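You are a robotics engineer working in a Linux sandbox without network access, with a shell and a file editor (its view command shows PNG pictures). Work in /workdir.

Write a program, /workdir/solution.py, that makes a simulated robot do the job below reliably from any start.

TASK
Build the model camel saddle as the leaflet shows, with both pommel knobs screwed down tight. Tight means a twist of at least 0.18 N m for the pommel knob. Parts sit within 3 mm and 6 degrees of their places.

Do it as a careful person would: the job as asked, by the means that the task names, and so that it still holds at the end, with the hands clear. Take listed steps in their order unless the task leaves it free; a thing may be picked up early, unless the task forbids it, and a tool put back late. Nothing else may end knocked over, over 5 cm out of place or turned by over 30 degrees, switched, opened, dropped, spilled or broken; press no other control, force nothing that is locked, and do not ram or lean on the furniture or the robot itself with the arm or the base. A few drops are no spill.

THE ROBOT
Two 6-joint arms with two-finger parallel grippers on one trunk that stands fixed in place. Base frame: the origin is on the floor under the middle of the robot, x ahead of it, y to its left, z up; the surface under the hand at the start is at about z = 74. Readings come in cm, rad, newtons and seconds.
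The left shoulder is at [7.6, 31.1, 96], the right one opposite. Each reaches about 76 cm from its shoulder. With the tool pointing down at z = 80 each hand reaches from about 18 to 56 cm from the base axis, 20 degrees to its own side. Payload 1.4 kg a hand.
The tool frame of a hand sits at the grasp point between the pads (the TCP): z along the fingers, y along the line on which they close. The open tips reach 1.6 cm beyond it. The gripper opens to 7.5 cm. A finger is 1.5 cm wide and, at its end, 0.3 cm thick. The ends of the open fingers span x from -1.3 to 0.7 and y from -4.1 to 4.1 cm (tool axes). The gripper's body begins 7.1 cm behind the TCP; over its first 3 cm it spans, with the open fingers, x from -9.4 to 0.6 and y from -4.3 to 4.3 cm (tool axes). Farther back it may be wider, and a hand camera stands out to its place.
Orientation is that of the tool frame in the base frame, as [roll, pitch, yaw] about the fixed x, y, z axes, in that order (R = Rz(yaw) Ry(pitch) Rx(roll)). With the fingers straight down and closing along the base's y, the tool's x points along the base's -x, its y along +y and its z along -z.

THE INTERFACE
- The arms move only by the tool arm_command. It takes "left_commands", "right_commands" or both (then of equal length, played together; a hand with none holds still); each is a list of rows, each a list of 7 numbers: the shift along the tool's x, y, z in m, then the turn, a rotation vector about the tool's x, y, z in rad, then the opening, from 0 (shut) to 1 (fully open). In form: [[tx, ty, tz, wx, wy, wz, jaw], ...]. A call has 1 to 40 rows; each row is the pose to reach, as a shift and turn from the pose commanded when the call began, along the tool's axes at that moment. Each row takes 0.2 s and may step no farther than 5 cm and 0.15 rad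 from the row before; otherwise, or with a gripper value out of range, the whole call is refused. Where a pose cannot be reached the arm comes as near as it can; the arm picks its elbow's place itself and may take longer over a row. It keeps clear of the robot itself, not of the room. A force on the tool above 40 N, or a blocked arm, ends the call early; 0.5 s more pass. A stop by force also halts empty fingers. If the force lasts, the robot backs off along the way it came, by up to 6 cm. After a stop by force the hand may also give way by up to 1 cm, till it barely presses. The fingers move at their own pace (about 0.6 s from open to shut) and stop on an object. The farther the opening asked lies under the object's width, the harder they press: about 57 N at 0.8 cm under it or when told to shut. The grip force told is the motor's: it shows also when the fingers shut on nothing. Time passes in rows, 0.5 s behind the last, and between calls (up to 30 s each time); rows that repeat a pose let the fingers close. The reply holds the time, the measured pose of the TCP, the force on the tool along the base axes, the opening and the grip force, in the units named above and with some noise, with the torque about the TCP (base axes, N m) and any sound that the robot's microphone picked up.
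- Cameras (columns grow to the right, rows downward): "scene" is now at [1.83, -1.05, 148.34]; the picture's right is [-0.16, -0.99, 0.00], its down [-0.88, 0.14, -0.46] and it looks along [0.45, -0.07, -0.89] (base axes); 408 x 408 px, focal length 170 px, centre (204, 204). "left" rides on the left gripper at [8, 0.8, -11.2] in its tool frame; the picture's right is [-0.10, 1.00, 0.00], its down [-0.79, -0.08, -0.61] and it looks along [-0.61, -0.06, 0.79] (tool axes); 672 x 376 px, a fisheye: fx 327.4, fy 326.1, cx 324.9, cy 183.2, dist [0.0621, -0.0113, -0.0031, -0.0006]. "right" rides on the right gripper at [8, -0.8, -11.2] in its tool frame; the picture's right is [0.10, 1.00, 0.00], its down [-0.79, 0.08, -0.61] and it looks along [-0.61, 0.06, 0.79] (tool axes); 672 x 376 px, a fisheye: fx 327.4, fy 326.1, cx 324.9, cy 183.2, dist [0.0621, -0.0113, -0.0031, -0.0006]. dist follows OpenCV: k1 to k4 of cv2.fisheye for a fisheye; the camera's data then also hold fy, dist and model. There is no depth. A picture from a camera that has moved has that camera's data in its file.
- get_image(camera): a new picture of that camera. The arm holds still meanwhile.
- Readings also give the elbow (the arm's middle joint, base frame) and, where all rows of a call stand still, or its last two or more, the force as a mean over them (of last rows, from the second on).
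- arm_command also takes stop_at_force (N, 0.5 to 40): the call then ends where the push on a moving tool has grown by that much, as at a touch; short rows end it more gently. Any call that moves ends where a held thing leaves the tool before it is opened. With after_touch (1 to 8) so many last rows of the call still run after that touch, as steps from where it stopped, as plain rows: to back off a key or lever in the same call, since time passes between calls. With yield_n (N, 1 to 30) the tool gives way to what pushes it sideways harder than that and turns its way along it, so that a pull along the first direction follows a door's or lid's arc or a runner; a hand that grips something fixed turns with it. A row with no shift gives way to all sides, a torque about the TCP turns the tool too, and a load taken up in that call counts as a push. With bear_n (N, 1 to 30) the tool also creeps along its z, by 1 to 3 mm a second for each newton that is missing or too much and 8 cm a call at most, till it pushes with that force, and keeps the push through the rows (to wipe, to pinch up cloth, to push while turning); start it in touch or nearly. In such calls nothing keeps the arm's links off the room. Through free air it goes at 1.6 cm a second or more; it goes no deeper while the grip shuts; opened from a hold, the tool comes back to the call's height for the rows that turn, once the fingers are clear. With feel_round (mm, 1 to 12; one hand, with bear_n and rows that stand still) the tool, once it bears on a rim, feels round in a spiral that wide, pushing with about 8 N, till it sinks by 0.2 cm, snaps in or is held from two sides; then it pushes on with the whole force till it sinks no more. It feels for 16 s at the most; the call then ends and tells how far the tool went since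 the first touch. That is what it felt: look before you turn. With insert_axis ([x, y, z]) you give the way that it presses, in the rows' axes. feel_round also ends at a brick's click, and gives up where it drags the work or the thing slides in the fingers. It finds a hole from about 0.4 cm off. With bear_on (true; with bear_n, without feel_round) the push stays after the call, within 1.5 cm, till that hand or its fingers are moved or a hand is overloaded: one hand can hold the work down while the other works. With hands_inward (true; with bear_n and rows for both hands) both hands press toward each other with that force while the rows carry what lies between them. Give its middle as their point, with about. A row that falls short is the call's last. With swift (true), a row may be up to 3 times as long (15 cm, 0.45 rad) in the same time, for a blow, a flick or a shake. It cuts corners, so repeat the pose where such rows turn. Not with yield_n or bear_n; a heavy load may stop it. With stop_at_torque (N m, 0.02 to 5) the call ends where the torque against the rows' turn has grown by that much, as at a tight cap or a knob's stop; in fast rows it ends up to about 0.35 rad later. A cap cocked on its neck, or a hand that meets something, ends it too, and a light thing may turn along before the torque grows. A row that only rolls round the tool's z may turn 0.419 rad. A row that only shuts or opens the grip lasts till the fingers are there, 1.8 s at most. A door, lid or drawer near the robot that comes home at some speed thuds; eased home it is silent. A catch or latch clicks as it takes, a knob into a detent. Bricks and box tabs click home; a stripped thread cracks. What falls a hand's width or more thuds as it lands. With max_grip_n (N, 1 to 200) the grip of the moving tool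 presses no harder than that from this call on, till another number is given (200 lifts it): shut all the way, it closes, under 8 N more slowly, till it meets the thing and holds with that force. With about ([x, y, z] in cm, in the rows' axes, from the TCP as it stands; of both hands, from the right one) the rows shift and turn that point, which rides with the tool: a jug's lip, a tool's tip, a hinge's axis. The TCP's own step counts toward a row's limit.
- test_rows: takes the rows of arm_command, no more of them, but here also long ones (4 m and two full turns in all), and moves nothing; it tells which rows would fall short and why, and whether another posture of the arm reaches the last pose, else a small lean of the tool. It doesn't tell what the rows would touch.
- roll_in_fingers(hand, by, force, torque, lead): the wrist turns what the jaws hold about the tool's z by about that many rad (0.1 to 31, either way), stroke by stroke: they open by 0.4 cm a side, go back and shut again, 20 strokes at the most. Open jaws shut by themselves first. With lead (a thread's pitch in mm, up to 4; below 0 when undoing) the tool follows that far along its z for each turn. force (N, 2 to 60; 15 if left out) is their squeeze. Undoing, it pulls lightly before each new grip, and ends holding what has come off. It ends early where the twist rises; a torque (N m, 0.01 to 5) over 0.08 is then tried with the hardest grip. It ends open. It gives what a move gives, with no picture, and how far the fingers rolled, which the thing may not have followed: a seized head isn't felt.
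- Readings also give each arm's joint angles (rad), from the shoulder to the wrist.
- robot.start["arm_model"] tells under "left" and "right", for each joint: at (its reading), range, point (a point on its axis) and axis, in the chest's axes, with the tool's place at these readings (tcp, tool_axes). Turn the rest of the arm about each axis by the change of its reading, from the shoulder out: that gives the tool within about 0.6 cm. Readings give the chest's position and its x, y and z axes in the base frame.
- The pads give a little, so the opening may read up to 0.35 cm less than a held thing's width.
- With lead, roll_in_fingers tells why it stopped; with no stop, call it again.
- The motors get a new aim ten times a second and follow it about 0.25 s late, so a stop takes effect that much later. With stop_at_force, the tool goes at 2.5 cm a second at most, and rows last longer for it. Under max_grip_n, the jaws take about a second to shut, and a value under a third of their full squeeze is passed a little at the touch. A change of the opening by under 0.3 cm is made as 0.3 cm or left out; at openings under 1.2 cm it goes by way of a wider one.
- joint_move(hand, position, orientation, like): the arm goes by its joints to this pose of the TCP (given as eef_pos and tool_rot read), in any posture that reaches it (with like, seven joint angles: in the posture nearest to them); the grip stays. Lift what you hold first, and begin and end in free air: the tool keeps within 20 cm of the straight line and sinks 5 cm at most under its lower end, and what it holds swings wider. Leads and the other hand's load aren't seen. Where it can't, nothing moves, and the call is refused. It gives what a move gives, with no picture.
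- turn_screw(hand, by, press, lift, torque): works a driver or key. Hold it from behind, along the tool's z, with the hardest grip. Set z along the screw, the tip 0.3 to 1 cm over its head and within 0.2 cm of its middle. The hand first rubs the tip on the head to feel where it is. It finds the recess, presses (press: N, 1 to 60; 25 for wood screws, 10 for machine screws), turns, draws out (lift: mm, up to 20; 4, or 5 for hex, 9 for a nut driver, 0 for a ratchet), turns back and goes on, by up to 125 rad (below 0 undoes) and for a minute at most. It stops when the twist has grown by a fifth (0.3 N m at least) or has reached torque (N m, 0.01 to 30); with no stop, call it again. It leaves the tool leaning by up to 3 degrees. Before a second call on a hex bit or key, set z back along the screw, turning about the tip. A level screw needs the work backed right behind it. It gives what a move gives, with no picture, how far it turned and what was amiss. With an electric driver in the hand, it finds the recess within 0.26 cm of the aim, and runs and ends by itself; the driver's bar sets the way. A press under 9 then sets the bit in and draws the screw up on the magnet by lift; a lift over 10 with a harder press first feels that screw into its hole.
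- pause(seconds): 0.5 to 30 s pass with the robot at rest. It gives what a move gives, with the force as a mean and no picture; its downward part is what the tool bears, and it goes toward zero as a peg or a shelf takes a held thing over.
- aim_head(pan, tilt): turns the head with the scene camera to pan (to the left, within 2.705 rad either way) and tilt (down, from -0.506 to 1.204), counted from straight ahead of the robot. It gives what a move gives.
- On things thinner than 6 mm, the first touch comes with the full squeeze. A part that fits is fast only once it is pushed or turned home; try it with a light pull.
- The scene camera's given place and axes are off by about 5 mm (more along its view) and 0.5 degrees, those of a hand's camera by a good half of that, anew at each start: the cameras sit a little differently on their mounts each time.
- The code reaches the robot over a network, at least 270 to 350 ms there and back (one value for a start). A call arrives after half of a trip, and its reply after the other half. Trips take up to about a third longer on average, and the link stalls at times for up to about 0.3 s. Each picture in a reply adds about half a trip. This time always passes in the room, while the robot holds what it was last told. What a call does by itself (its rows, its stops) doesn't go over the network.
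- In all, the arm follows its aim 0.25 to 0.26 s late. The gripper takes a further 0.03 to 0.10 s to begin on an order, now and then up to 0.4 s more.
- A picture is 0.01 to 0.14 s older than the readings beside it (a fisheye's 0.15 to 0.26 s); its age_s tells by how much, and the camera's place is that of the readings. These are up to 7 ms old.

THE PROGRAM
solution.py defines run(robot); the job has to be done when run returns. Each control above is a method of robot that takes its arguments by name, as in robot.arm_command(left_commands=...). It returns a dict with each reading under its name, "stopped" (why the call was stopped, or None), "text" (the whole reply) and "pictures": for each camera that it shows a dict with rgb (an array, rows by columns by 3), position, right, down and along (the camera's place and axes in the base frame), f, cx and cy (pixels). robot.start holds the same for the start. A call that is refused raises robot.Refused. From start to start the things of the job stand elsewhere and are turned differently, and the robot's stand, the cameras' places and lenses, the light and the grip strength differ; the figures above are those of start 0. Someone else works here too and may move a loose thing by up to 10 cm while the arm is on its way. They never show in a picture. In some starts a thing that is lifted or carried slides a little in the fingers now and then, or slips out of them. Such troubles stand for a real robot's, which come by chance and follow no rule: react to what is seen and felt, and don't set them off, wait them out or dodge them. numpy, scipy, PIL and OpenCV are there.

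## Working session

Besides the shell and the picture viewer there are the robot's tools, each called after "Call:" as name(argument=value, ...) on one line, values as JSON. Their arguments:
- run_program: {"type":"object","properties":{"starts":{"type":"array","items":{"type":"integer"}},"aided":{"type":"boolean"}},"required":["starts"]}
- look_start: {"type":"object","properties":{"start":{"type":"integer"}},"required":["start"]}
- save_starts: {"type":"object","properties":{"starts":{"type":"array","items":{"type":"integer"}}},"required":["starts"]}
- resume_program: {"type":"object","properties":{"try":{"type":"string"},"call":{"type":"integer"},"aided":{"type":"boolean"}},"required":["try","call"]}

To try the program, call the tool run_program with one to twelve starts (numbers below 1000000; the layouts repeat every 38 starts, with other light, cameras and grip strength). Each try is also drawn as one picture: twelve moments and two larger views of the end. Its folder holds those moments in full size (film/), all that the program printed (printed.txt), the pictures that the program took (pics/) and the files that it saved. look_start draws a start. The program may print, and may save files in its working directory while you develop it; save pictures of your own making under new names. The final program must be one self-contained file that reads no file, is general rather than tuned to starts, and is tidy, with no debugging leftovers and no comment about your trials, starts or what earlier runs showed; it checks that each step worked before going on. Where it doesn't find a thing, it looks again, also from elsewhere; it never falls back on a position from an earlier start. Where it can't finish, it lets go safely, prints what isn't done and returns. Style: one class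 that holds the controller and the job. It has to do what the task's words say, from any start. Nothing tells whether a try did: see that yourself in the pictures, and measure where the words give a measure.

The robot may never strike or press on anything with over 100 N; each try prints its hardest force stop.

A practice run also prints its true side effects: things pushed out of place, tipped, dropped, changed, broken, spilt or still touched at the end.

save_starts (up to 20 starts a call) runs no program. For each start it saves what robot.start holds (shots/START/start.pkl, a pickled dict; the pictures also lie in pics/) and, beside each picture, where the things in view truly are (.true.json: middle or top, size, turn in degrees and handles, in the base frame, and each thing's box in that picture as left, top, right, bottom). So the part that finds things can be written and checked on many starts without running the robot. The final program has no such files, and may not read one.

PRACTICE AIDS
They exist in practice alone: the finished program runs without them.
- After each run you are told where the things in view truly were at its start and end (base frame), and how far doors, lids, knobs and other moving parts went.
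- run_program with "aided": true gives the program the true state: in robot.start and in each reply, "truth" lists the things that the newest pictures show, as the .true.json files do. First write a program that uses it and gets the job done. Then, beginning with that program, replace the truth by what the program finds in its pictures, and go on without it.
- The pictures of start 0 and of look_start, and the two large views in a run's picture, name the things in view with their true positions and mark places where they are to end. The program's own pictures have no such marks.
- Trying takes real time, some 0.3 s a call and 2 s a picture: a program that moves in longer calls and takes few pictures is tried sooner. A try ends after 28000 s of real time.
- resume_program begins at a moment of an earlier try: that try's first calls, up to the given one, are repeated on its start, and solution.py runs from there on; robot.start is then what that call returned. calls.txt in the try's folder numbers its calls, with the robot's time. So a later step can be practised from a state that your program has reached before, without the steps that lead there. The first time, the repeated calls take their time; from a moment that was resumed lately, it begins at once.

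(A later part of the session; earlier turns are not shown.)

```bash
cd /workdir && cat src/6_find.py && sed -n 1,330p src/7_job.py
```

```text
# ---------------------------------------------------------------- finding things


def table_grid(step, xs=(14, 100), ys=(-80, 80)):
    return np.stack(np.meshgrid(np.arange(*xs, step), np.arange(*ys, step), TABLE), -1).reshape(-1, 3)


def pixels_of(view, points):
    return project(view, apply(inv(view.T), points))


def tint_of(view):
    """How dark, how red and how yellow each pixel is beside the table."""
    pixels = pixels_of(view, table_grid(1, (22, 66), (-44, 44)))
    samples = np.vstack([lookup(view.colours, pixels[usable(view, pixels)]), view.colours[::60, ::60].reshape(-1, 3)])
    brightness = samples.sum(1)
    table = np.median(samples[brightness >= np.percentile(brightness, 55)], 0)
    red, green, blue = np.moveaxis(np.log((view.colours + 12) / (table + 12)), -1, 0).astype(np.float32)
    return -blue, red - green, green - blue


def likeness(tint, hue):
    """How much each pixel looks like a thing of that hue, from 0 to 1."""
    dark, red, yellow = tint
    if hue is None:
        return np.clip((0.5 - dark) * 5, 0, 1) * np.clip(-yellow * 15 - 0.3, 0, 1)
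    depth = np.maximum(dark, 0.4)
    miss = np.hypot(red / depth - hue[0], yellow / depth - hue[1]) / 0.12
    return np.clip((dark - 0.25) * 4, 0, 1) * (0.25 + 0.75 * np.exp(-0.5 * miss ** 2))


def find_table(view):
    """An upright prism on the table's outline: the hull of the largest patch of its colour."""
    points = table_grid(1, (5, 125), (-90, 90))
    pixels = pixels_of(view, points)
    dark, red, yellow = lookup(np.dstack(tint_of(view)), pixels).T
    glare = lookup(view.colours, pixels)[:, 1] > 240
    plain = usable(view, pixels) & (dark < 0.75) & (red < 0.17) & (yellow < 0.25) & ((yellow > -0.08) | glare)
    plain = cv2.morphologyEx(np.uint8(plain).reshape(180, 120), cv2.MORPH_OPEN, np.ones((3, 3), np.uint8))
    patches = cv2.connectedComponents(plain)[1].ravel()
    if not patches.any():
        raise RuntimeError("the table is not in view")
    top = points[patches == np.bincount(patches)[1:].argmax() + 1]
    return solid(np.vstack([top - 99 * UP, top + 99 * UP]))


def spots_on(table, step):
    """Places on the table where a thing may stand, also those in front that the robot hides from its head."""
    spots = table_grid(step)
    return spots[np.maximum(depth_in(table, spots), depth_in(table, spots + [6, 0, 0])) > 2]


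def colour_test(view, parts, others):
    """A function that tells, for shifts of a pose of the (kind, local pose) parts, how well the picture's colours fit.

    It returns the likeness within the parts' outline and the likeness just outside it.
    """
    tint = tint_of(view)
    known = covered(view, [(piece, inv(view.T) @ T) for form, T in others for piece in form.solids], 1)
    known |= ~usable(view, np.indices(view.size).T, 0)
    maps, samples = [], []
    for sort, local in parts:
        cloud = sort.form.cloud[sort.form.cloud[:, 2] > 0.9]
        maps.append(cv2.GaussianBlur(np.where(known, 0.2, likeness(tint, sort.hue)).astype(np.float32), (0, 0), 0.7))
        samples.append(apply(local, cloud[np.linspace(0, len(cloud) - 1, 100 // (len(parts) + 1)).astype(int)]))
    corners = np.vstack([apply(local, sort.form.hull.corners) for sort, local in parts])
    corners = corners[np.unique((corners @ unit(box([0, 0, 0], [2, 2, 2], 1).corners + 0.01).T).argmax(0))]
    directions = ring(1, 0, sides=12)[:, :2]
    anything = np.max(maps, 0)

    def test(T, shifts):
        inside = np.mean([lookup(image, pixels_of(view, apply(T, points) + shifts[:, None])).mean(1)
                          for image, points in zip(maps, samples)], 0)
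        pixels = pixels_of(view, apply(T, corners) + shifts[:, None])
        margin = 1 + 0.8 * view.focal[0] / norm(T[:3, 3] + shifts - view.T[:3, 3], axis=1)
        rim = np.take_along_axis(pixels, (pixels @ directions.T).argmax(1)[..., None], 1) + margin[:, None, None] * directions
        rim = np.hstack([rim + share * (np.roll(rim, 1, 1) - rim) for share in (0.25, 0.75)])
        return inside, lookup(anything, rim).mean(1)

    return test


def find(view, parts, spots, others):
    """The best pose of the (kind, local pose) parts on one of the spots of the table, or None.

    Colours propose poses; each is then fitted to the picture's edges and has to stand that test.
    """
    main = parts[0][0]
    spots = spots[usable(view, pixels_of(view, spots + 1.5 * UP), -30)]
    if not len(spots):
        return None
    test = colour_test(view, parts, others)
    even = main is not LEAFLET and norm(sum(local[:2, 3] for _, local in parts)) < 2
    period = np.pi if even else 2 * np.pi
    angles = np.zeros(1) if main.round else np.arange(0, period - 0.01, rad(10))
    scores = np.array([np.subtract(*test(pose(R=rz(angle)), spots)) for angle in angles])
    if main is LEAFLET:
        scores[np.stack([np.sin(angles), -np.cos(angles)], 1) @ unit(view.T[:2, 3] - spots[:, :2]).T < 0.5] = 0
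    span = freedom(1, 1, 0, 0, 0, 0 if main.round else 0.1)
    best, best_grade = None, 0.0
    for _ in range(12):
        i, j = np.unravel_index(scores.argmax(), scores.shape)
        if scores[i, j] < 0.15:
            break
        scores[np.ix_(np.abs(wrap(angles - angles[i], period)) < 0.2, norm(spots - spots[j], axis=1) < 2)] = 0
        T = pose(spots[j], rz(angles[i]))
        reach = int(np.clip(1.5 * view.focal[0] / norm(view.T[:3, 3] - spots[j]), 4, 16))
        movers = [(sort.form, T @ local, adjoint(inv(local)) @ span) for sort, local in parts]
        fit = fit_edges(view, movers, 0 * span, others, (reach, reach * 2 // 3, 3, 2))
        T = T @ twist(span @ fit.state)
        match = np.subtract(*test(T, np.zeros((1, 3))))[0]
        grade = fit.share + fit.worst + match
        alone = all(norm((T - other)[:3, 3]) > 3.2 for _, other in others)
        if alone and fit.amount > (8 if main.round else 15) and fit.share > 0.5 and fit.worst > 0.4 and match > 0.22:
            if grade > best_grade:
                best, best_grade = T, grade
    return best
# ---------------------------------------------------------------- the job

# The tool's true pose differs from its reading by a shift and a turn in the axes before the last joint.
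# Their sigmas: for a constant, for a slope along each joint and for a part that holds only nearby.
USUAL_JOINTS = np.array([0, 0.5, 1.6, 1.0, 0, 0])
ERROR_SIGMA = np.ravel([[0.35, 0.35, 0.55] + [rad(2.2)] * 3, [0.35, 0.7, 0.35] + [rad(0.7)] * 3]
                       + [[0.35] * 3 + [rad(0.7)] * 3] * 4 + [[0.15] * 3 + [rad(0.7)] * 3, [0.12] * 3 + [rad(0.25)] * 3])
BACKLASH = np.array([0.08] * 3 + [rad(0.15)] * 3)
FRICTION = rad([0.08, 0.42, 0.22, 0.32, 0.12, 0.12])
MOST_SAG = rad([0.8, 1.5, 1.7, 1.7, 1.2, 1.0])
PARKED = np.array([1.2, 0, 1.7, 1.2, 0, 0])
MIN_SLACK = 0.06
MIN_ROOM = 0.15
PICK_RISE = 3.2
THREAD, LEAD, TIGHT = 0.62, 0.1, 0.26
TRIES = np.array([[0, 0, 0], [0, 0, 0], [0.25, 0, 0], [-0.25, 0, 0], [0, 0.2, 0], [0, -0.2, 0], [0.5, 0, 0], [-0.5, 0, 0]])
ASTRAY, SIGHT = 14.0, 52.0
MOST_TROUBLES = 8
DETOUR, HOPELESS = 2.2, 30.0
NO_PLAN = Record(cost=np.inf)
FOOTPRINT = box([0, 0, 10], [25, 15.2, 20])


def cost_of(option):
    return option.cost


def apart(sites, site):
    """How far the frame's ends are, at most, from where they would be on another site."""
    return norm((sites - site)[..., :2, 3], axis=-1) + 12 * np.abs(sites[..., :2, 0] @ site[:2, 1])


class SaddleBuilder:
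    """Moves the arms by what the cameras show and builds the saddle step by step."""

    def __init__(self, robot):
        self.robot = robot
        self.random = np.random.default_rng(0)
        self.arms = [Record(name=name, side=side, jaw=1.0, load=None, hold=None, errand=None, calibrated=False,
                            errors=0 * ERROR_SIGMA, spread=np.diag(ERROR_SIGMA ** 2), seen_at=USUAL_JOINTS,
                            sag=np.zeros(6), lens=make_view(robot.start["pictures"][name]))
                     for name, side in (("left", 1), ("right", -1))]
        self.note(robot.start)
        for arm in self.arms:
            arm.aim, arm.mount = arm.read, inv(arm.read) @ arm.lens.T
        self.table = self.site = None
        self.troubles = 0
        self.things = []
        self.add(LEAFLET)
        self.frame = self.add(FRAME)
        for sort, content, places in RACKS:
            rack = self.add(sort)
            for local in places:
                self.add(content, rack, local)
        for sort in (SEAT, KNOB, KNOB, COLLAR, COLLAR):
            self.add(sort)

    # ------------------------------------------------------------ readings and plain moves

    def note(self, reply):
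        for arm in self.arms:
            R = Rotation.from_euler("xyz", reply[arm.name + "_tool_rot"]).as_matrix()
            arm.read = pose(reply[arm.name + "_eef_pos"], R)
            arm.width = reply[arm.name + "_width"]
        return reply

    def error_terms(self, arm, joints):
        nearness = np.exp(-(norm(joints - arm.seen_at, axis=-1, keepdims=True) / 0.6) ** 2)
        return np.concatenate([np.ones_like(nearness), joints - USUAL_JOINTS, nearness], -1)

    def error_at(self, arm, read):
        """The true pose of the tool in the axes of its reading, for one or many readings."""
        joints = joints_of(arm.side, read)
        error = self.error_terms(arm, joints) @ arm.errors.reshape(-1, 6)
        roll = poses_of(0, joints[..., 5:] * UP)
        return roll @ poses_of(error[..., :3], error[..., 3:]) @ np.swapaxes(roll, -1, -2)

    def tool(self, arm):
        return arm.read @ self.error_at(arm, arm.read)

    def as_read(self, arm, T, rounds=3):
        """What the readings tell when the tool truly is at T."""
        read = T
        for _ in range(rounds):
            read = T @ inv(self.error_at(arm, read))
        return read

    def joints(self, arm, T=None, rounds=3):
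        """The joints' readings now, or with the tool at T."""
        return joints_of(arm.side, arm.read if T is None else self.as_read(arm, T, rounds))

    def send(self, arm, path, touch=False):
        """Plays a path of joint readings. The command leads each joint by its sag and by its friction."""
        start = self.joints(arm)
        lead, commands = joints_of(arm.side, arm.aim) - start, []
        for before, joints in zip([start, start, *path], [start, *path]):
            lead = np.clip(lead + 4 * (joints - before), arm.sag - FRICTION, arm.sag + FRICTION)
            commands.append(tool_of(arm.side, joints + lead))
        for first in range(0, len(commands), 20):
            chunk = commands[first:first + 20]
            rows = [[*(untwist(inv(arm.aim) @ T) * [0.01, 0.01, 0.01, 1, 1, 1]), arm.jaw] for T in chunk]
            reply = self.note(self.robot.arm_command(**{arm.name + "_commands": rows}))
            arm.aim = chunk[-1]
            if reply["stopped"]:
                arm.aim, arm.sag = arm.read, np.zeros(6)
                raise RuntimeError("the arm was stopped: " + str(reply["stopped"]))
        if not touch:
            lead += path[-1] - self.joints(arm)
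            arm.sag = np.clip(np.clip(arm.sag, lead - FRICTION, lead + FRICTION), -MOST_SAG, MOST_SAG)
        return reply

    def glide(self, arm, T, step=1.5, touch=False):
        """One straight move of the tool to T, with time to settle."""
        goal = self.as_read(arm, T)
        distance, angle = gap(arm.read, goal)
        count = int(max(distance / step, angle / 0.09)) + 1
        poses = np.array([between(arm.read, goal, min(i / count, 1)) for i in range(1, count + 4)])
        return self.send(arm, joints_of(arm.side, poses), touch)

    def move(self, arm, T, step=1.5):
        """A straight move through free air, repeated where it falls short."""
        for _ in range(3):
            self.glide(arm, T, step)
            distance, angle = gap(self.tool(arm), T)
            if distance + 6 * angle < 0.6:
                return
            if distance > 2:
                break
        raise RuntimeError("the hand does not get to its place")

    def set_jaw(self, arm, width):
        arm.jaw = float(np.clip(width / FULL_OPENING, 0, 1))
        self.send(arm, [self.joints(arm)] * 2, touch=True)

    # ------------------------------------------------------------ what is where

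    def add(self, sort, base=None, local=np.eye(4)):
        """A thing that is yet to be found. `lost` tells how far from its last place a thing may be."""
        self.things.append(Record(tag=object(), kind=sort, T=raised(local, -999), base=base, doubt=1.0,
                                  lost=0.0 if base else np.inf, home=None, tight=False))
        return self.things[-1]

    def group(self, thing):
        """The thing and all that it carries."""
        return [thing] + [part for other in self.things if other.base is thing for part in self.group(other)]

    def root(self, thing):
        return self.root(thing.base) if thing.base else thing

    def standing(self):
        """The things that stand on the table."""
        held = [arm.load for arm in self.arms]
        return [thing for thing in self.things
                if not (thing.base or thing.lost or thing in held or thing.kind is LEAFLET)]

    def shift(self, thing, T):
        motion = T @ inv(thing.T)
        for member in self.group(thing):
            member.T = motion @ member.T

    def follow_loads(self):
        for arm in self.arms:
            if arm.load:
                self.shift(arm.load, self.tool(arm) @ arm.hold)

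    def bodies(self, without=()):
        """The (shape, pose) of the things whose place is known."""
        self.follow_loads()
        return [(BEAM, np.eye(4))] + [(thing.kind.form, thing.T) for thing in self.things
                                      if not (thing in without or self.root(thing).lost)]

    def hand(self, arm):
        load = [(part.kind.form, arm.hold @ inv(arm.load.T) @ part.T) for part in self.carried(arm)]
        return hand_solids(arm.width if arm.load else max(arm.width, arm.jaw * FULL_OPENING), load)

    def carried(self, arm):
        return self.group(arm.load) if arm.load else []

    def cloud(self, without=()):
        """Points on all that is in the way; lost things count where they were last."""
        self.follow_loads()
        return np.vstack([BEAM.cloud] + [apply(thing.T, thing.kind.form.cloud) for thing in self.things if thing not in without])

    # ------------------------------------------------------------ looking

    def picture(self, camera):
        return make_view(self.robot.get_image(camera=camera)["pictures"][camera])

    def scene_view(self, pan, tilt):
        self.note(self.robot.aim_head(pan=pan, tilt=tilt))
        view = self.picture("scene")
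        view.blind = hidden_by_robot(view, [(arm.side, self.joints(arm)) for arm in self.arms])
        view.arm = None
        return view

    def hand_view(self, arm):
        """A new picture from the hand, with the camera where the arm is believed to hold it."""
        view = self.picture(arm.name)
        joints = self.joints(arm)
        fade = np.r_[np.ones(len(ERROR_SIGMA) - 6), self.error_terms(arm, joints)[-1] * np.ones(6)]
        arm.errors = arm.errors * fade
        arm.spread = arm.spread * np.outer(fade, fade) + np.diag((1 - fade ** 2) * ERROR_SIGMA ** 2)
        arm.spread[-6:, -6:] += np.diag(BACKLASH ** 2)
        arm.seen_at = joints
        view.T = self.tool(arm) @ arm.mount
        view.blind = hidden_by_hand(view, arm.mount, arm.width)
        view.arm = arm
        return view

    def camera_span(self, arm):
        """Six directions in which the arm's errors may lie: how they move the camera and change the errors."""
        terms = np.kron(self.error_terms(arm, arm.seen_at), np.eye(6))
        root = np.linalg.cholesky(terms @ arm.spread @ terms.T)
        return adjoint(inv(arm.mount) @ pose(R=rz(arm.seen_at[5]))) @ root, arm.spread @ terms.T @ inv(root).T

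    def match(self, view, things, search=0.0):
        """Fits loose things, with what they carry, and the arm's errors to a hand picture.

        Notes for each whether it was seen: None where too little of it is in view.
        """
        arm = view.arm
        camera, gain = self.camera_span(arm)
        parts = [part for thing in things for part in self.group(thing)]
        blocks = [camera] + [freedom(0.04, 0.04, 0, 0, 0, 0.004) if part.base else
                             freedom(part.doubt, part.doubt, 0, 0, 0, part.doubt / 12) for part in parts]
        ends = np.cumsum([block.shape[1] for block in blocks])
        camera, *spans = [np.pad(block, ((0, 0), (end - block.shape[1], ends[-1] - end)))
                          for block, end in zip(blocks, ends)]
        for part, span in zip(parts, spans):
            span[5] *= not part.kind.round
            if part.base:
                span += adjoint(inv(part.T) @ part.base.T) @ spans[parts.index(part.base)]
        movers = [(part.kind.form, part.T, span) for part, span in zip(parts, spans)]
        others = self.bodies(parts)
        reaches = (12, 6, 3, 2) if search else (6, 3, 2)
        fits = [fit_edges(view, movers, camera, others, reaches)]
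        if search and fits[0].amount > 8 and fits[0].worst < 0.6:
            main = int(np.argmax(np.trace(fits[0].amounts, axis1=1, axis2=2)))
            for motion in search_edges(view, [mover[:2] for mover in movers], main, search, (-0.07, 0.0, 0.07), others):
                start = state_for(view, movers[main], camera, motion)
                fits.append(fit_edges(view, movers, camera, others, reaches, start))
        fit = max(fits, key=lambda f: f.share + f.worst - f.cost / 300 - (f.amount < 0.5 * fits[0].amount))
        self.last_fit = fit
        for thing in things:
            own = [self.root(part) is thing for part in parts]
            found = thing.found = tally(fit.hits[own], fit.amounts[own])
            thing.seen = None if found.amount < (8 if thing.kind.round else 40) else bool(
                found.share > 0.47 and found.worst > 0.38)
        good = [thing for thing in things if thing.seen]
        if good and any(thing.seen is False for thing in things):
            self.match(view, good, search)
        elif good:
            arm.errors = arm.errors + gain @ fit.state[:6]
            arm.spread = arm.spread - gain @ (np.eye(6) - fit.spread[:6, :6]) @ gain.T
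            view.T = self.tool(arm) @ arm.mount
            for part, T in zip(parts, fit.poses):
                if self.root(part).seen:
                    part.T, part.doubt = T, 0.12

    def look(self, arm, thing, search=0.0):
        """Corrects the arm and the things in view by a picture, and makes sure that the thing is there."""
        view = self.hand_view(arm)
        root = self.root(thing)
        self.match(view, self.standing(), search)
        if root.seen is False:
            root.doubt = 1.0
            self.match(view, [root], 2.5)
        if root.seen is False:
            root.lost = ASTRAY
            raise RuntimeError(f"the {root.kind.name} is not where it was")
        view.seen = root.seen
        return view

    def measure_hold(self, view):
        """Measures how the load sits between the pads: much as it was taken, or else as it has slid since."""
        arm, thing = view.arm, view.arm.load
        members = self.carried(arm)
        others = self.bodies(members)
        tool = self.tool(arm)
        down = np.r_[tool[2, :3], 0, 0, 0]
        sways = (0,) if thing.kind.round else (-0.07, 0, 0.07)

        def fitted(hold, sink, sway, reaches):
            span = freedom(0.05, 0.04, 0.05, 0.004, 0.004 if thing.kind.round else sway, 0.02 if thing.kind is ARCH else 0.006)
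            span = np.c_[span, sink * down]
            poses = [tool @ hold @ inv(thing.T) @ part.T for part in members]
            movers = [(part.kind.form, T, adjoint(inv(T) @ tool) @ span) for part, T in zip(members, poses)]
            return fit_edges(view, movers, 0 * span, others, reaches)

        fit = fitted(arm.taken, 0.1, 0.025, (5, 3, 2))
        if fit.share + fit.worst < arm.grade - 0.15 or fit.cost > 30:
            starts = [twist(np.array([0, 0, 0, 0, sway, 0]) - sink * down) @ arm.taken for sink in (0, 0.3, 0.7) for sway in sways]
            slid = max((fitted(start, 0.3, 0.05, (8, 5, 3, 2)) for start in starts),
                       key=lambda f: f.share + f.worst - f.cost / 200)
            if slid.share + slid.worst > fit.share + fit.worst + 0.25:
                fit, arm.taken = slid, inv(tool) @ slid.poses[0]
        self.last_fit = fit
        if fit.share < 0.3:
            raise RuntimeError(f"the {thing.kind.name} is not seen in the hand")
        arm.hold, arm.grade = inv(tool) @ fit.poses[0], fit.share + fit.worst

    # ------------------------------------------------------------ finding

    def spot(self, view, thing, radius):
        """Looks for a thing in a picture, within the radius of its last place."""
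        members = self.group(thing)
        spots = spots_on(self.table, 0.8 if thing.kind.round else 1.5)
        spots = spots[norm(spots - thing.T[:3, 3], axis=1) < radius]
        if thing.kind.round:
            spots = spots[norm(spots - view.T[:3, 3], axis=1) < SIGHT + 4]
        T = find(view, [(part.kind, inv(thing.T) @ part.T) for part in members], spots, self.bodies(members))
        if T is not None:
            self.shift(thing, T)
            thing.lost, thing.doubt = 0.0, 1.0

    def vantages(self, arm):
        """Free poses of the empty hand, high over the table, at random: (joints, the view from there)."""
        hand, cloud = self.hand(arm), self.cloud()
        arm.lens.blind = hidden_by_hand(arm.lens, arm.mount, 0)
        for swing, out, pitch, yaw in self.random.uniform([-1.1, 18, -0.25, -0.6], [0.5, 48, 0.6, 0.6], (150, 4)):
            R = rz(swing * arm.side)
            tool = pose(shoulder_of(arm.side) + R @ [out, 0, 1], R @ rz(yaw) @ ry(-pitch) @ DOWN)
            joints = self.joints(arm, tool)
            if slack(joints) > 0.1 and self.room(arm, joints, hand, cloud, 5)[1] >= 5:
                yield joints, Record(**{**vars(arm.lens), "T": tool @ arm.mount})

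    def in_sight(self, view, points):
        """Which of the points the view shows well, together with what is round them."""
        eye = view.T[:3, 3]
        around = points[:, None] + 2.5 * np.vstack([np.eye(3), -np.eye(3)])
```

```bash
cd /workdir && sed -n 330,700p src/7_job.py
```

```text
        around = points[:, None] + 2.5 * np.vstack([np.eye(3), -np.eye(3)])
        seen = usable(view, pixels_of(view, around)).all(1) & (norm(points - eye, axis=1) < SIGHT)
        seen[seen] = first_hit(eye, points[seen], [(Record(solids=[form.hull]), T) for form, T in self.bodies()]) > 1
        return seen

    def overview(self, arms, points):
        """A picture from the hand that can see most of the points, or None if none can see any."""
        options = [(self.in_sight(view, points).sum(), arm, joints) for arm in arms for joints, view in self.vantages(arm)]
        count, arm, joints = max(options, key=lambda option: option[0], default=(0, None, None))
        if not count:
            return None
        self.park(self.arms[arm.side > 0])
        self.set_jaw(arm, 0)
        self.travel(arm, joints)
        view = self.hand_view(arm)
        self.match(view, self.standing(), 6)
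        return view

    def calibrate(self, arm):
        """Finds how the camera sits on the hand, by the fingers' outline against the table; then the arm's errors."""
        outline = apply(inv(arm.mount), np.vstack([apply(T, FINGER.P[FINGER.length > 0][::9]) for T in finger_poses(6)]))

        def bare(view):
            rays = outline @ view.T[:3, :3].T
            ends = view.T[:3, 3] + rays * (TABLE - view.T[2, 3]) / np.minimum(rays[:, 2:], -0.1)
            return np.mean((depth_in(self.table, ends) > 3) & (first_hit(view.T[:3, 3], ends, self.bodies()) > 1))

        self.park(self.arms[arm.side > 0])
        self.travel(arm, max(self.vantages(arm), key=lambda vantage: bare(vantage[1]))[0])
        mount, span = arm.mount, freedom(0.17, 0.2, 0.35, 0.004, 0.004, 0.004)
        for width, reaches in ((FULL_OPENING, (14, 8, 4, 2)), (4.5, (6, 3, 2))):
            self.set_jaw(arm, width)
            view = self.picture(arm.name)
            view.T = mount
            fit = fit_edges(view, [(FINGER, T, 0 * span) for T in finger_poses(arm.width)], span, reaches=reaches)
            self.last_fit = fit
            if fit.worst < 0.45:
                raise RuntimeError("the fingers are not seen well")
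            mount, span = fit.camera, span @ np.linalg.cholesky(fit.spread)
        arm.mount = mount
        marks = [apply(thing.T, ring(3, 8, sides=5)) for thing in self.standing() if not thing.kind.round]
        if not (marks and self.overview([arm], np.vstack(marks)) and any(thing.seen for thing in self.standing())):
            raise RuntimeError("the hand's camera does not find the things that the head's has seen")
        arm.calibrated = True

    def views(self):
        """Ever more pictures to find things in: from the hands as they are, from the head, from the hands moved about."""
        for arm in self.arms:
            if arm.calibrated and not self.parked(arm):
                view = self.hand_view(arm)
                self.match(view, self.standing(), 2.5)
                yield view
        for pan, tilt in ((0, 0.95), (0.4, 1.0), (-0.4, 0.85)):
            if any(thing.lost and not thing.kind.round for thing in self.things):
                for arm in self.arms:
                    self.park(arm)
                view = self.scene_view(pan, tilt)
                self.table = self.table or find_table(view)
                yield view
        for arm in self.arms:
            if not arm.calibrated:
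                self.calibrate(arm)
        unseen = spots_on(self.table, 3) + 1.5 * UP
        while True:
            near = [norm(unseen - thing.T[:3, 3], axis=1) < thing.lost for thing in self.missing()]
            unseen = unseen[np.any(near, 0)]
            view = self.overview([arm for arm in self.arms if not arm.load], unseen)
            if not view:
                return
            seen = self.in_sight(view, unseen)
            yield view
            if not seen.any():
                return
            unseen = unseen[~seen]

    def missing(self):
        return [thing for thing in self.things if thing.lost and thing.kind is not LEAFLET]

    def survey(self):
        """Finds all things whose place is not known. Where that fails, the next search takes in the whole table."""
        for view in self.views():
            for thing in self.things:
                if thing.lost and (view.arm or not thing.kind.round):
                    self.spot(view, thing, thing.lost)
            if not self.missing():
                return
        for thing in self.missing():
            thing.lost = np.inf
        raise RuntimeError("not found: " + ", ".join(thing.kind.name for thing in self.missing()))

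    # ------------------------------------------------------------ planning

    def reach_cost(self, arm, tools, rise, least=MIN_SLACK):
        """For tool poses with a straight way up by `rise`: 0 with joints to spare, infinite out of reach."""
        spare = np.where((tools[..., 0, :3] @ HAND_MARKS.T).min(-1) + tools[..., 0, 3] > BEAM_FRONT, np.inf, 0)
        for height in (-0.3, rise):
            joints = self.joints(arm, raised(tools, height), 1)
            spare = np.minimum(spare, slack(joints))
        return np.where(spare > least, 20 * np.maximum(0.33 - spare, 0) ** 2 + 0.1 * np.abs(joints[..., 5]), np.inf)

    def best_turn(self, arm, hand, tools, costs, rise, cloud, limit=np.inf, least=MIN_ROOM):
        """Adds the cost of narrow room to that of the tool poses: (the lowest cost under the limit, its index)."""
        best = (np.inf, None)
        for i in np.argsort(costs):
            room, cost = 1.5, costs[i]
            for height in np.linspace(0, rise, int(rise / 2) + 2):
                if cost < limit:
                    tool = raised(tools[i], height)
                    room = clearance(links_of(arm.side, joints_of(arm.side, tool))[0], tool, hand, cloud, room)
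                    cost = costs[i] + (1.5 - room) ** 2 + 8 * max(0.55 - room, 0) if room > least else np.inf
            if cost < limit:
                best, limit = (cost, i), cost
        return best

    def reach_costs(self, arm, sort, source, target, turns=slice(None)):
        """For one or many poses, by grasp: its own cost, and by turn those of taking at source and of giving at target."""
        fitting = np.max(target[..., 2, 3]) > TABLE + 0.5
        costs = self.turning_cost(arm, target)[..., None] if fitting and sort is KNOB else sort.costs
        rise = sort.clear + 1 if fitting else 2.5
        first = self.reach_cost(arm, source[..., None, None, :, :] @ sort.takes[:costs.shape[-1], turns], PICK_RISE)
        second = self.reach_cost(arm, target[..., None, None, :, :] @ sort.gives[:costs.shape[-1], turns], rise)
        return Record(own=costs, first=first, second=second, rise=rise, least=costs + first.min(-1) + second.min(-1))

    def rough_cost(self, sort, source, target):
        """By reach alone, for one or many poses: how hard it is to take a thing from source to target."""
        turns = slice(None, None, 2 if sort.round else 1)
        return np.min([self.reach_costs(arm, sort, source, target, turns).least.min(-1) for arm in self.arms], 0)

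    def plan(self, thing, source, target):
        """The best arm and grasp to take a thing from source to target; NO_PLAN if there is none."""
        sort, cloud = thing.kind, self.cloud(self.group(thing))
        here, there = (cloud[norm(cloud[:, :2] - T[:2, 3], axis=1) < 38] for T in (source, target))
        best = NO_PLAN
        for arm in self.arms:
            reach = self.reach_costs(arm, sort, source, target)
            chance = self.random.random(len(reach.own)) * max(self.troubles - 1, 0)
            for i in () if arm.load else np.argsort(reach.least + chance):
                takes, gives, cost = sort.takes[i], sort.gives[i], reach.own[i] + chance[i]
                if reach.least[i] + chance[i] >= best.cost:
                    break
                first, j = self.best_turn(arm, sort.hand, source @ takes, reach.first[i], PICK_RISE, here, best.cost - cost)
                if j is not None:
                    cost += first
                    second, k = self.best_turn(arm, sort.hand, target @ gives, reach.second[i], reach.rise, there, best.cost - cost)
                    if k is not None:
                        best = Record(cost=cost + second, arm=arm, thing=thing, take=takes[j], hold=gives[j],
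                                      target=target @ gives[k] @ inv(gives[j]))
        return best

    def routes(self, start, goal):
        """Corner lists from start to goal: the straight way, then ever longer detours, mostly upward."""
        routes = []
        for size in np.linspace(0.1, 1, 120):
            corners = [end + size * (self.random.normal(0, 0.22, 6) + [0, -0.6 * self.random.random(), 0, 0, 0, 0])
                       for end in (start, goal)]
            if self.random.random() < 0.4:
                corners = [np.mean(corners, 0)]
            if slack(np.array(corners)).min() > 0.1:
                routes.append([start, *corners, goal])
        return [[start, goal]] + sorted(routes, key=lambda r: norm(np.diff(r, axis=0) * [2, 2, 2, 1, 1, 0.5], axis=1).sum())

    def room(self, arm, joints, hand, cloud, enough):
        """The tool's place at these readings, and the arm's distance from the cloud."""
        links, R = links_of(arm.side, joints)
        read = pose(links[2] + R @ HAND, R)
        tool = read @ self.error_at(arm, read)
        return tool[:3, 3], clearance(links, tool, hand, cloud, enough)

    def travel(self, arm, goal):
        """Takes the arm to the joint angles by a way that keeps clear of everything known."""
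        other = self.arms[arm.side > 0]
        start, hand = self.joints(arm), self.hand(arm)
        cloud = np.vstack([self.cloud(self.carried(arm)), arm_cloud(other.side, self.joints(other), self.hand(other))])
        ends = [self.room(arm, joints, hand, cloud, 5) for joints in (start, goal)]
        if ends[1][1] < 0 or slack(goal) < 0:
            raise RuntimeError("the hand's goal is blocked or out of reach")

        def free(joints, margin):
            place, room = self.room(arm, joints, hand, cloud, margin)
            return room >= min(margin, *(least - 0.2 + 0.05 * margin * norm(place - end) for end, least in ends))

        routes = self.routes(start, goal)
        for margin in (5, 2.5, 1.2):
            for corners in routes:
                if all(free(joints, margin) for joints in corners[1:-1]) and all(
                        free(joints, margin) for joints in self.random.permutation(joint_path(arm.side, corners, 1.5, 0.1))):
                    return self.send(arm, joint_path(arm.side, corners, 3, 0.1) + [goal, goal])
        raise RuntimeError("there is no free way for the arm")

    def parked(self, arm):
        return norm(self.joints(arm) - PARKED * [arm.side, 1, 1, 1, 1, 1]) < 0.2

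    def park(self, arm):
        if not self.parked(arm):
            self.travel(arm, PARKED * [arm.side, 1, 1, 1, 1, 1])

    def approach(self, arm, thing, goal):
        """Brings the hand to goal(), near the thing, after a look at it from a safe distance."""
        self.park(self.arms[arm.side > 0])
        hand, cloud = self.hand(arm), self.cloud(self.carried(arm))
        back = unit(goal()[:3, 0] * [1, 1, 0])
        stands = []
        for up in (0, 2, 4, 6):
            for away in (-3, 0, 3, 6, 9):
                joints = self.joints(arm, pose(up * UP + away * back) @ goal())
                if slack(joints) > 0.03:
                    stands.append((self.room(arm, joints, hand, cloud, 4)[1] + 0.1 * up - 0.12 * abs(away - 3), joints))
        if not stands:
            raise RuntimeError(f"the {thing.kind.name} is out of reach")
        self.travel(arm, max(stands, key=lambda stand: stand[0])[1])
        for other in self.standing():
            other.doubt = max(other.doubt, 0.3)
        view = self.look(arm, thing, search=2.5)
        for other in self.standing():
            if other.seen is False:
                self.spot(view, other, ASTRAY)
        if arm.load:
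            self.measure_hold(view)
        self.travel(arm, self.joints(arm, goal()))
        return self.look(arm, thing, search=1.5)

    # ------------------------------------------------------------ handling

    def come_down(self, arm, thing, goal, heights, within, lever=0.0):
        """Goes down by steps over goal(), which follows the thing as it is seen.

        Joints that keep their direction lag steadily, so each step makes up for the miss of the last.
        At the end the point `lever` under the tool is within the given distance of its line.
        """
        for i, height in enumerate([*heights, *[heights[-1]] * 4]):
            self.glide(arm, raised(goal(), height), 0.5)
            view = self.look(arm, thing)
            if not view.seen:
                raise RuntimeError(f"the {thing.kind.name} is not in view")
            if arm.load and i < len(heights):
                self.measure_hold(view)
            point = goal()[:3, 3] + (height - lever) * UP
            miss = apply(self.tool(arm) @ inv(raised(goal(), height)), point) - point
            if i >= len(heights) - 1 and norm(miss * [1, 1, 0.4]) + 4 * gap(self.tool(arm), goal())[1] < within:
                break

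    def grip(self, arm, thing, take):
        """Shuts the fingers on a thing, with the tool at `take` in its axes."""
        self.set_jaw(arm, thing.kind.opening)
        self.approach(arm, thing, lambda: raised(thing.T @ take, PICK_RISE))
        self.come_down(arm, thing, lambda: thing.T @ take, (PICK_RISE - 0.7, 1.2, 0.4, 0), 0.15)
        self.shut_on(arm, thing.kind)

    def shut_on(self, arm, sort):
        self.set_jaw(arm, 0)
        if abs(arm.width - sort.width) > 0.4:
            raise RuntimeError(f"the fingers missed the {sort.name}")

    def pick(self, plan, slot=None, errand=None):
        """Lifts a thing, which is then to be fitted in the slot, or to be stood at the pose `errand`."""
        arm, thing, take = plan.arm, plan.thing, plan.take
        self.grip(arm, thing, take)
        slip = untwist(inv(take) @ inv(thing.T) @ self.tool(arm)) * [1, 0, 1, 0, 1, thing.kind is ARCH]
        if thing.base:
            thing.home = (thing.base, inv(thing.base.T) @ thing.T)
        arm.load, arm.slot, arm.errand, thing.base = thing, slot, errand, None
        arm.hold = arm.taken = inv(plan.hold @ twist(slip))
        arm.grade, arm.troubles_before = 1.3, self.troubles
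        self.move(arm, raised(self.tool(arm), PICK_RISE), 0.7)
        self.measure_hold(self.hand_view(arm))

    def let_go(self, arm, base, rise):
        thing = arm.load
        self.follow_loads()
        arm.load, thing.base = None, base
        self.set_jaw(arm, thing.kind.opening)
        self.move(arm, raised(self.tool(arm), rise))

    def set_down(self, arm, target):
        """Stands the load on the table."""
        thing = arm.load
        self.travel(arm, self.joints(arm, raised(target @ inv(arm.hold), 2.5)))
        view = self.hand_view(arm)
        self.match(view, self.standing(), 1.5)
        self.measure_hold(view)
        self.move(arm, raised(target @ inv(arm.hold), 0.8))
        self.glide(arm, raised(target @ inv(arm.hold), -0.4), 0.25, touch=True)
        self.let_go(arm, None, PICK_RISE)
        self.shift(thing, target)
        thing.doubt = 0.6
        self.look(arm, thing, search=1.5)

    def insert(self, arm, base, local):
        """Fits the load at the pose `local` in the axes of `base`."""
        thing, sort = arm.load, arm.load.kind
        aside = np.zeros(3)

        def goal():
            return base.T @ local @ pose(aside) @ inv(arm.hold)

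        def lower(height, step):
            """Goes down and tells how high above its seat the load has stayed."""
            self.glide(arm, raised(goal(), height), step, touch=True)
            self.measure_hold(self.look(arm, base))
            return (self.tool(arm) @ arm.hold - base.T @ local)[2, 3]

        def enters():
            if sort is KNOB:
                self.glide(arm, raised(goal(), THREAD - 0.4), 0.15, touch=True)
                return (self.tool(arm) - goal())[2, 3] < THREAD + 0.12 or self.thread_holds(arm, base)
            return lower(sort.entry - 1.3, 0.2) < sort.entry - 0.6 and any(lower(-0.6, 0.3) < 0.45 for _ in range(2))

        if sort is KNOB:
            local = local @ pose(R=rz(self.widest_sweep(arm, goal())[0]))
        top = max(sort.clear + 1, sort.entry + 2.2)
        self.measure_hold(self.approach(arm, base, lambda: raised(goal(), top)))
        for aside in TRIES:
            self.come_down(arm, base, goal, sort.entry + np.array([1.8, 1.1, 0.65, 0.3]), 0.13, inv(arm.hold)[2, 3])
            if enters():
                break
            self.move(arm, raised(self.tool(arm), goal()[2, 3] + top - self.tool(arm)[2, 3]), 0.7)
        else:
            raise RuntimeError(f"the {sort.name} does not go in")
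        if sort is KNOB:
            arm.load, thing.base, thing.T = None, self.frame, raised(base.T @ local, THREAD)
            return self.screw(arm, thing, inv(arm.hold))
        self.let_go(arm, self.root(base), PICK_RISE + 1)
        thing.T = base.T @ local
        self.check_seat(self.look(arm, base), thing)

    def check_seat(self, view, thing):
        """A part that stands proud of its seat counts as loose again."""
        fit = fit_one(view, thing.kind.form, thing.T, freedom(0.03, 0.03, 0.5, 0, 0, 0), self.bodies([thing]), (12, 6, 3, 2))
        self.last_fit = fit
        if fit.share > 0.4 and (fit.poses[0] - thing.T)[2, 3] > 0.45:
            thing.T, thing.base = fit.poses[0], None
            raise RuntimeError(f"the {thing.kind.name} is not seated")

    def post_under(self, T):
        return min((part for part in self.group(self.frame) if part.kind is ARCH), key=lambda arch: norm((arch.T - T)[:2, 3]))

    def reach_with_load(self, arm, target, rise):
        """The load's pose for the best way to bring it, as it is held, to the target; None if there is no way."""
        sort = arm.load.kind
        cloud = self.cloud(self.carried(arm))
        tools = target @ sort.turns @ inv(arm.taken)
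        give = self.best_turn(arm, sort.hand, tools, self.reach_cost(arm, tools, rise, 0.02), rise, cloud, least=0.0)[1]
        return None if give is None else target @ sort.turns[give]

    def deliver(self, arm):
        """Fits the load in its slot, or else in the other. Where that is not wanted or not possible, puts it away."""
        sort = arm.load.kind
        slots = [] if arm.errand is not None else sorted(self.free_slots(sort), key=lambda slot: slot is not arm.slot)
        if sort is KNOB:
            slots = [slot for slot in slots if self.sweeps(arm, self.frame.T @ slot @ UPRIGHT)[1].max() > 0.7]
        options = (self.reach_with_load(arm, self.frame.T @ slot, sort.clear + 1) for slot in slots)
        target = next((target for target in options if target is not None), None)
        if target is None or self.troubles > arm.troubles_before + 2:
            self.troubles += arm.errand is None
            return self.put_away(arm)
        base = self.post_under(target) if sort.round else self.frame
        local = inv(base.T) @ target
        if sort.round:
            local = pose(local[2, 3] * UP, rz(heading(local)))
        self.insert(arm, base, local)

    def free_spots(self, thing, near):
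        """Poses on the table with room round the thing, those nearest to a point first."""
        cloud, hull = self.cloud(self.group(thing)), thing.kind.form.hull
        if self.site is not None and thing is not self.frame:
            cloud = np.vstack([cloud, apply(self.site, FRAME.form.cloud)])
        spots = [pose(spot, rz(angle)) for spot in table_grid(4, (24, 54), (-44, 45))
                 for angle in ((0,) if thing.kind.round else rad([0, 45, 90, 135]))]
        for spot in sorted(spots, key=lambda T: norm(T[:3, 3] - near)):
            if depth_in(self.table, apply(spot, hull.corners)).min() > 2 and depth_in(hull, apply(inv(spot), cloud)).max() < -4:
                yield spot
```

```bash
cd /workdir && sed -n 700,1020p src/7_job.py
```

```text
                yield spot

    def put_away(self, arm):
        """Puts the load back in its rack, or stands it on the table: where its errand says, or else nearby."""
        thing = arm.load
        if thing.home:
            rack, local = thing.home
            target = self.reach_with_load(arm, rack.T @ local, PICK_RISE)
            return self.insert(arm, rack, local if target is None else inv(rack.T) @ target)
        wanted = [] if arm.errand is None or self.troubles > arm.troubles_before + 1 else [arm.errand]
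        for spot in chain(wanted, self.free_spots(thing, (thing.T if arm.errand is None else arm.errand)[:3, 3])):
            target = self.reach_with_load(arm, spot, 2.5)
            if target is not None:
                return self.set_down(arm, target)
        raise RuntimeError(f"there is no room to put the {thing.kind.name} down")

    # ------------------------------------------------------------ screwing

    def sweeps(self, arm, T):
        """For turns of the tool from T about the upright through it: how far it could then go on clockwise."""
        turns = -np.arange(64) * np.pi / 32
        joints = self.joints(arm, pose(T[:3, 3]) @ poses_of(0, turns[:, None] * UP) @ pose(R=T[:3, :3]))
        hand, cloud = KNOB.hand, self.cloud(self.carried(arm) + self.group(self.frame))
        free = np.array([slack(q) > MIN_SLACK and self.room(arm, q, hand, cloud, 2)[1] > 1 for q in joints])
        return turns, np.array([np.argmin(np.roll(free, -i)) - 1 for i in range(64)]) * np.pi / 32

    def widest_sweep(self, arm, T):
        turns, lengths = self.sweeps(arm, T)
        if lengths.max() < 0.6:
            raise RuntimeError("the hand has no room to turn the knob")
        return turns[lengths.argmax()], lengths.max()

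    def thread_holds(self, arm, post):
        """Tells by a light, short pull whether the knob has taken the thread: the post and its collar then come along."""
        before = self.tool(arm)
        self.glide(arm, raised(before, 0.8), 0.2, touch=True)
        view, rise = self.hand_view(arm), (self.tool(arm) - before)[2, 3]
        parts = [part for part in self.group(self.frame) if norm((part.T - post.T)[:2, 3]) < 2]
        span = freedom(0.05, 0.05, 0.1, 0, 0, 0)
        stayed, lifted = (fit_edges(view, [(part.kind.form, raised(part.T, height), adjoint(inv(part.T) @ post.T) @ span)
                                           for part in parts], 0 * span, self.bodies(parts), (4, 3, 2)) for height in (0, rise))
        self.last_fit = (stayed, lifted, rise)
        if lifted.share > stayed.share:
            self.glide(arm, raised(before, -0.3), 0.2, touch=True)
        return lifted.share > stayed.share

    def turning_cost(self, arm, T):
        """For one or many poses of a knob on its stud: how short the strokes there would be."""
        free = np.isfinite(self.reach_cost(arm, T[..., None, :, :] @ KNOB.gives[0], PICK_RISE)).sum(-1)
        return np.where(free >= 5, 0.25 * (10 - free), np.inf)

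    def stroke(self, arm, start, axis, idle, careful):
        """Turns the gripped knob clockwise about the point `axis` till it is tight or the wrist can go no farther.

        The hand presses down, so that the frame does not turn along. `idle` collects the torques of the free thread.
        Returns the angle turned and the twist reached.
        """
        length = self.sweeps(arm, start)[1][0]
        angle = torque = 0.0
        while angle < length and torque < TIGHT:
            step = 0.1 if careful or torque > 0.08 else 0.4
            angles = np.minimum(angle + step * np.array([0, 0.2, 0.4, 0.6, 0.8, 1, 1, 1]), length)
            press = 0.6 + 3 * max(torque, 0.15 * careful)
            path = pose(axis - press * UP) @ poses_of(0, -angles[:, None] * UP) @ pose(-axis) @ start
            readings = [self.send(arm, self.joints(arm, path), touch=True)[arm.name + "_torque"][2]]
            usual = np.median(idle[:60])
            if readings[0] - usual > 0.05:
                readings += [self.robot.pause(seconds=0.5)[arm.name + "_torque"][2] for _ in range(3)]
            angle, torque = angles[-1], np.mean(readings) - usual
            careful &= angle < 0.5
            idle.append(readings[0])
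        return angle, torque

    def screw(self, arm, knob, take):
        """Screws down the knob, gripped on its stud with the tool at `take`, till a fresh grip finds it tight at once."""
        idle, total, torque = [0.0, 0.03, 0.06], 0.0, 0.0
        while total < 2 * THREAD / LEAD * 2 * np.pi:
            was_tight = torque >= TIGHT
            angle, torque = self.stroke(arm, knob.T @ take, knob.T[:3, 3], idle, torque > 0.08)
            total += max(angle, 0.5)
            knob.T[2, 3] = max(knob.T[2, 3] - angle * LEAD / (2 * np.pi), self.frame.T[2, 3] + KNOB_SEAT)
            knob.tight = was_tight and torque >= TIGHT and angle < 0.45
            self.glide(arm, raised(self.tool(arm), -0.1), touch=True)
            self.set_jaw(arm, KNOB.opening)
            if knob.tight:
                return self.move(arm, raised(self.tool(arm), PICK_RISE))
            take = pose(R=rz(heading(inv(knob.T) @ self.tool(arm) @ pose(R=DOWN)))) @ UPRIGHT
            back = wrap(self.widest_sweep(arm, knob.T @ take)[0] - np.pi + 0.5) + np.pi - 0.5
            turns = np.linspace(0, back, int(abs(back) / 0.09) + 2)
            self.send(arm, self.joints(arm, knob.T @ poses_of(0, turns[:, None] * UP) @ take))
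            take = pose(R=rz(back)) @ take
            self.look(arm, knob, search=1.0)
            self.come_down(arm, knob, lambda: knob.T @ take, (0,), 0.15)
            self.shut_on(arm, KNOB)
        raise RuntimeError("the knob does not get tight")

    def screw_on(self, knob):
        """Takes up the work on a knob that is on its stud but not yet tight."""
        take = UPRIGHT
        arm = max(self.arms, key=lambda arm: self.sweeps(arm, knob.T @ take)[1].max())
        take = pose(R=rz(self.widest_sweep(arm, knob.T @ take)[0])) @ take
        self.grip(arm, knob, take)
        self.screw(arm, knob, take)

    # ------------------------------------------------------------ the frame's place

    def free_slots(self, sort):
        fitted = [thing for thing in self.group(self.frame) if thing.kind is sort]
        return [slot for slot in SLOTS[sort.name]
                if all(norm((self.frame.T @ slot - thing.T)[:3, 3]) > 3 for thing in fitted)]

    def loose(self, sort):
        return [thing for thing in self.things if thing.kind is sort and self.root(thing) is not self.frame]

    @contextmanager
    def in_thought(self):
        """Things that are rearranged within are put back afterwards."""
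        saved = [(thing.T, thing.base) for thing in self.things]
        yield
        for thing, (T, base) in zip(self.things, saved):
            thing.T, thing.base = T, base

    def ways(self, sort):
        """For each loose part and free slot: the plan to bring it straight there, and the cost of that or of a detour."""
        for thing in self.loose(sort):
            for slot in self.free_slots(sort):
                target = self.frame.T @ slot
                plan = self.plan(thing, thing.T, target)
                cost = plan.cost
                if cost > DETOUR and not thing.base:
                    ends = [min(self.plan(thing, T, T).cost, HOPELESS) for T in (thing.T, target)]
                    cost = min(cost, DETOUR + ends[0] / 2 + ends[1])
                yield Record(cost=min(cost, 2 * HOPELESS), thing=thing, slot=slot, plan=plan)

    def best_way(self, sort):
        """The way to bring a part after which the other one of its sort follows best; `total` is the cost of both."""
        best = None
        for way in sorted(self.ways(sort), key=cost_of):
            if not best or way.cost + 0.3 < best.total:
                with self.in_thought():
                    way.thing.T, way.thing.base = self.frame.T @ way.slot, self.frame
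                    way.total = way.cost + min((other.cost for other in self.ways(sort)), default=0)
                if not best or way.total < best.total - 0.1:
                    best = way
        return best

    def room_at(self, sites, thing):
        """How far a thing is from the saddle on each of the sites."""
        cloud = apply(thing.T, thing.kind.form.cloud[::3])
        return np.array([-depth_in(FOOTPRINT, apply(inv(site), cloud)).max() for site in sites])

    def movable(self):
        return [thing for thing in self.standing() if thing.kind in STEPS]

    def moves_to_site(self):
        """Plays through, in thought, how small parts are cleared off the site and the frame is stood there: the plans."""
        plans = []
        if apart(self.site, self.frame.T) > 2.5:
            for thing in [thing for thing in self.movable() if self.room_at([self.site], thing)[0] < 2] + [self.frame]:
                spots = [self.site] if thing is self.frame else islice(self.free_spots(thing, thing.T[:3, 3]), 10)
                plans.append(min((self.plan(thing, thing.T, spot) for spot in spots), key=cost_of, default=NO_PLAN))
                if plans[-1] is not NO_PLAN:
                    self.shift(thing, plans[-1].target)
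        return plans

    def rehearse(self, site, enough):
        """The cost of the whole job with the frame at the site, added up till it is `enough`."""
        self.site = site
        with self.in_thought():
            total = sum(DETOUR + plan.cost / 2 for plan in self.moves_to_site())
            for sort in STEPS:
                if total < enough:
                    total += self.best_way(sort).total
                    for thing, slot in zip(self.loose(sort), self.free_slots(sort)):
                        thing.T, thing.base = self.frame.T @ slot, self.frame
        return total

    def sites(self):
        """Places for the frame, unlike each other, those first that promise most by reach and room."""
        sites = np.array([pose([x, y, TABLE], rz(rad(angle))) for x in np.arange(29, 58, 2.5)
                          for y in range(-27, 28, 3) for angle in range(0, 180, 15)])
        corners = sites[:, None, :3, :3] @ FOOTPRINT.corners[..., None] + sites[:, None, :3, 3:]
        sites = sites[(depth_in(self.table, corners[..., 0]).min(1) > 1) & (corners[..., 0, 0].min(1) > BEAM_FRONT + 3)]
        costs = np.zeros(len(sites))
        for thing in self.things:
            if thing is not self.frame and not thing.base:
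                rooms = self.room_at(sites, thing)
                costs += np.where(rooms > 2, 0.25 * np.maximum(7 - rooms, 0), 2 * DETOUR if thing.kind in STEPS else np.inf)
        sites, costs = sites[costs < np.inf], costs[costs < np.inf]
        costs += self.rough_cost(FRAME, self.frame.T, sites) / 2
        for sort in STEPS:
            things, slots = self.loose(sort), self.free_slots(sort)
            table = np.full((len(things), len(slots), len(sites)), HOPELESS)
            for j, slot in enumerate(slots):
                regrip = np.inf if things[0].base else DETOUR + self.rough_cost(sort, sites @ slot, sites @ slot)
                for i, thing in enumerate(things):
                    table[i, j] = np.minimum(table[i, j], np.minimum(self.rough_cost(sort, thing.T, sites @ slot), regrip))
            costs += np.minimum(table.trace(), table[::-1].trace())
        while np.isfinite(costs).any():
            site = sites[costs.argmin()]
            yield site
            costs[apart(sites, site) < 4.5] = np.inf

    def choose_site(self):
        """Settles where the saddle is built: where the frame stands, or where the arms reach it better."""
        best, least = self.frame.T, self.rehearse(self.frame.T, np.inf)
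        for i, site in enumerate(islice(self.sites(), 40)):
            if i >= 12 and least < HOPELESS:
                break
            cost = self.rehearse(site, least)
            if cost < least:
                best, least = site, cost
        self.site = best

    # ------------------------------------------------------------ the job

    def detour(self, thing, target, least):
        """The best plan to stand a part on a handier spot on its way to the target, if both legs cost under `least`."""
        best, spots = NO_PLAN, np.array(list(self.free_spots(thing, thing.T[:3, 3])))
        if len(spots):
            extra = DETOUR / 2 + norm((spots - thing.T)[:, :2, 3], axis=1) / 80
            rough = extra + self.rough_cost(thing.kind, thing.T, spots) / 2 + self.rough_cost(thing.kind, spots, target)
            for i in np.argsort(rough):
                if rough[i] < least:
                    plan = self.plan(thing, thing.T, spots[i])
                    cost = extra[i] + plan.cost / 2 + self.plan(thing, spots[i], target).cost
                    if cost < least:
                        best, least = plan, cost
        return best

    def fetch(self, sort):
        """Picks up the next part, to fit it or to stand it on a handier spot first."""
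        way = self.best_way(sort)
        plan = self.detour(way.thing, self.frame.T @ way.slot, way.plan.cost) if way.cost < way.plan.cost and not way.thing.base else NO_PLAN
        if plan is not NO_PLAN:
            return self.pick(plan, errand=plan.target)
        if way.plan is NO_PLAN:
            raise RuntimeError(f"no arm can bring the {sort.name}")
        return self.pick(way.plan, slot=way.slot)

    def undone(self):
        """What is still to do, in the leaflet's order."""
        knobs = [part for part in self.group(self.frame) if part.kind is KNOB and not part.tight]
        return [f"fit a {sort.name}" for sort in STEPS for _ in self.free_slots(sort)] + ["tighten a knob" for _ in knobs]

    def work(self):
        """Does whatever comes next."""
        if self.missing():
            return self.survey()
        for arm in self.arms:
            if arm.load:
                return self.deliver(arm)
        fitted = self.group(self.frame)[1:]
        for part in fitted:
            if part.kind is KNOB and not part.tight:
                return self.screw_on(part)
        if not fitted:
            if self.site is None:
                self.choose_site()
            with self.in_thought():
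                plans = self.moves_to_site()
            if NO_PLAN in plans:
                self.site = None
                raise RuntimeError("the frame cannot be brought to its site")
            if plans:
                return self.pick(plans[0], errand=plans[0].target)
        return self.fetch(next(sort for sort in STEPS if self.free_slots(sort)))

    def retreat(self, arm):
        """After a trouble: notes if the load has slipped out, lets go of all but a load, and rises clear."""
        thing = arm.load
        if thing and arm.width < thing.kind.width - 0.6:
            self.follow_loads()
            arm.load = None
            if thing.home:
                thing.base, thing.T = thing.home[0], thing.home[0].T @ thing.home[1]
            else:
                thing.T, thing.lost = pose([*thing.T[:2, 3], TABLE], rz(heading(thing.T))), ASTRAY
        if not arm.load and arm.jaw == 0 and arm.width > 0.3:
            self.set_jaw(arm, arm.width + 2.4)
        for _ in range(4):
            goal = raised(self.tool(arm), 2.5)
            room = self.room(arm, self.joints(arm), self.hand(arm), self.cloud(self.carried(arm)), 5)[1]
            if room >= 5 or slack(self.joints(arm, goal)) < 0:
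                break
            self.glide(arm, goal, 0.7)

    def attempt(self, action, *arguments):
        """Tells whether the action went well; if not, the arms draw back."""
        try:
            action(*arguments)
            return True
        except (RuntimeError, self.robot.Refused) as trouble:
            print("trouble:", trouble)
            self.troubles += 1
        if action != self.retreat:
            self.note(self.robot.pause(seconds=1))
            for arm in self.arms:
                self.attempt(self.retreat, arm)
        return False

    def build(self):
        fewest = len(self.undone())
        for _ in range(120):
            if not self.undone() or self.troubles > MOST_TROUBLES:
                break
            self.attempt(self.work)
            if len(self.undone()) < fewest:
                fewest, self.troubles = len(self.undone()), 0
        for arm in self.arms:
            for _ in range(3):
                if (not arm.load or self.attempt(self.put_away, arm)) and self.attempt(self.park, arm):
                    break
        print("not done: " + ", ".join(self.undone()) if self.undone() else "The saddle is built and both knobs are tight.")


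def run(robot):
    SaddleBuilder(robot).build()
```

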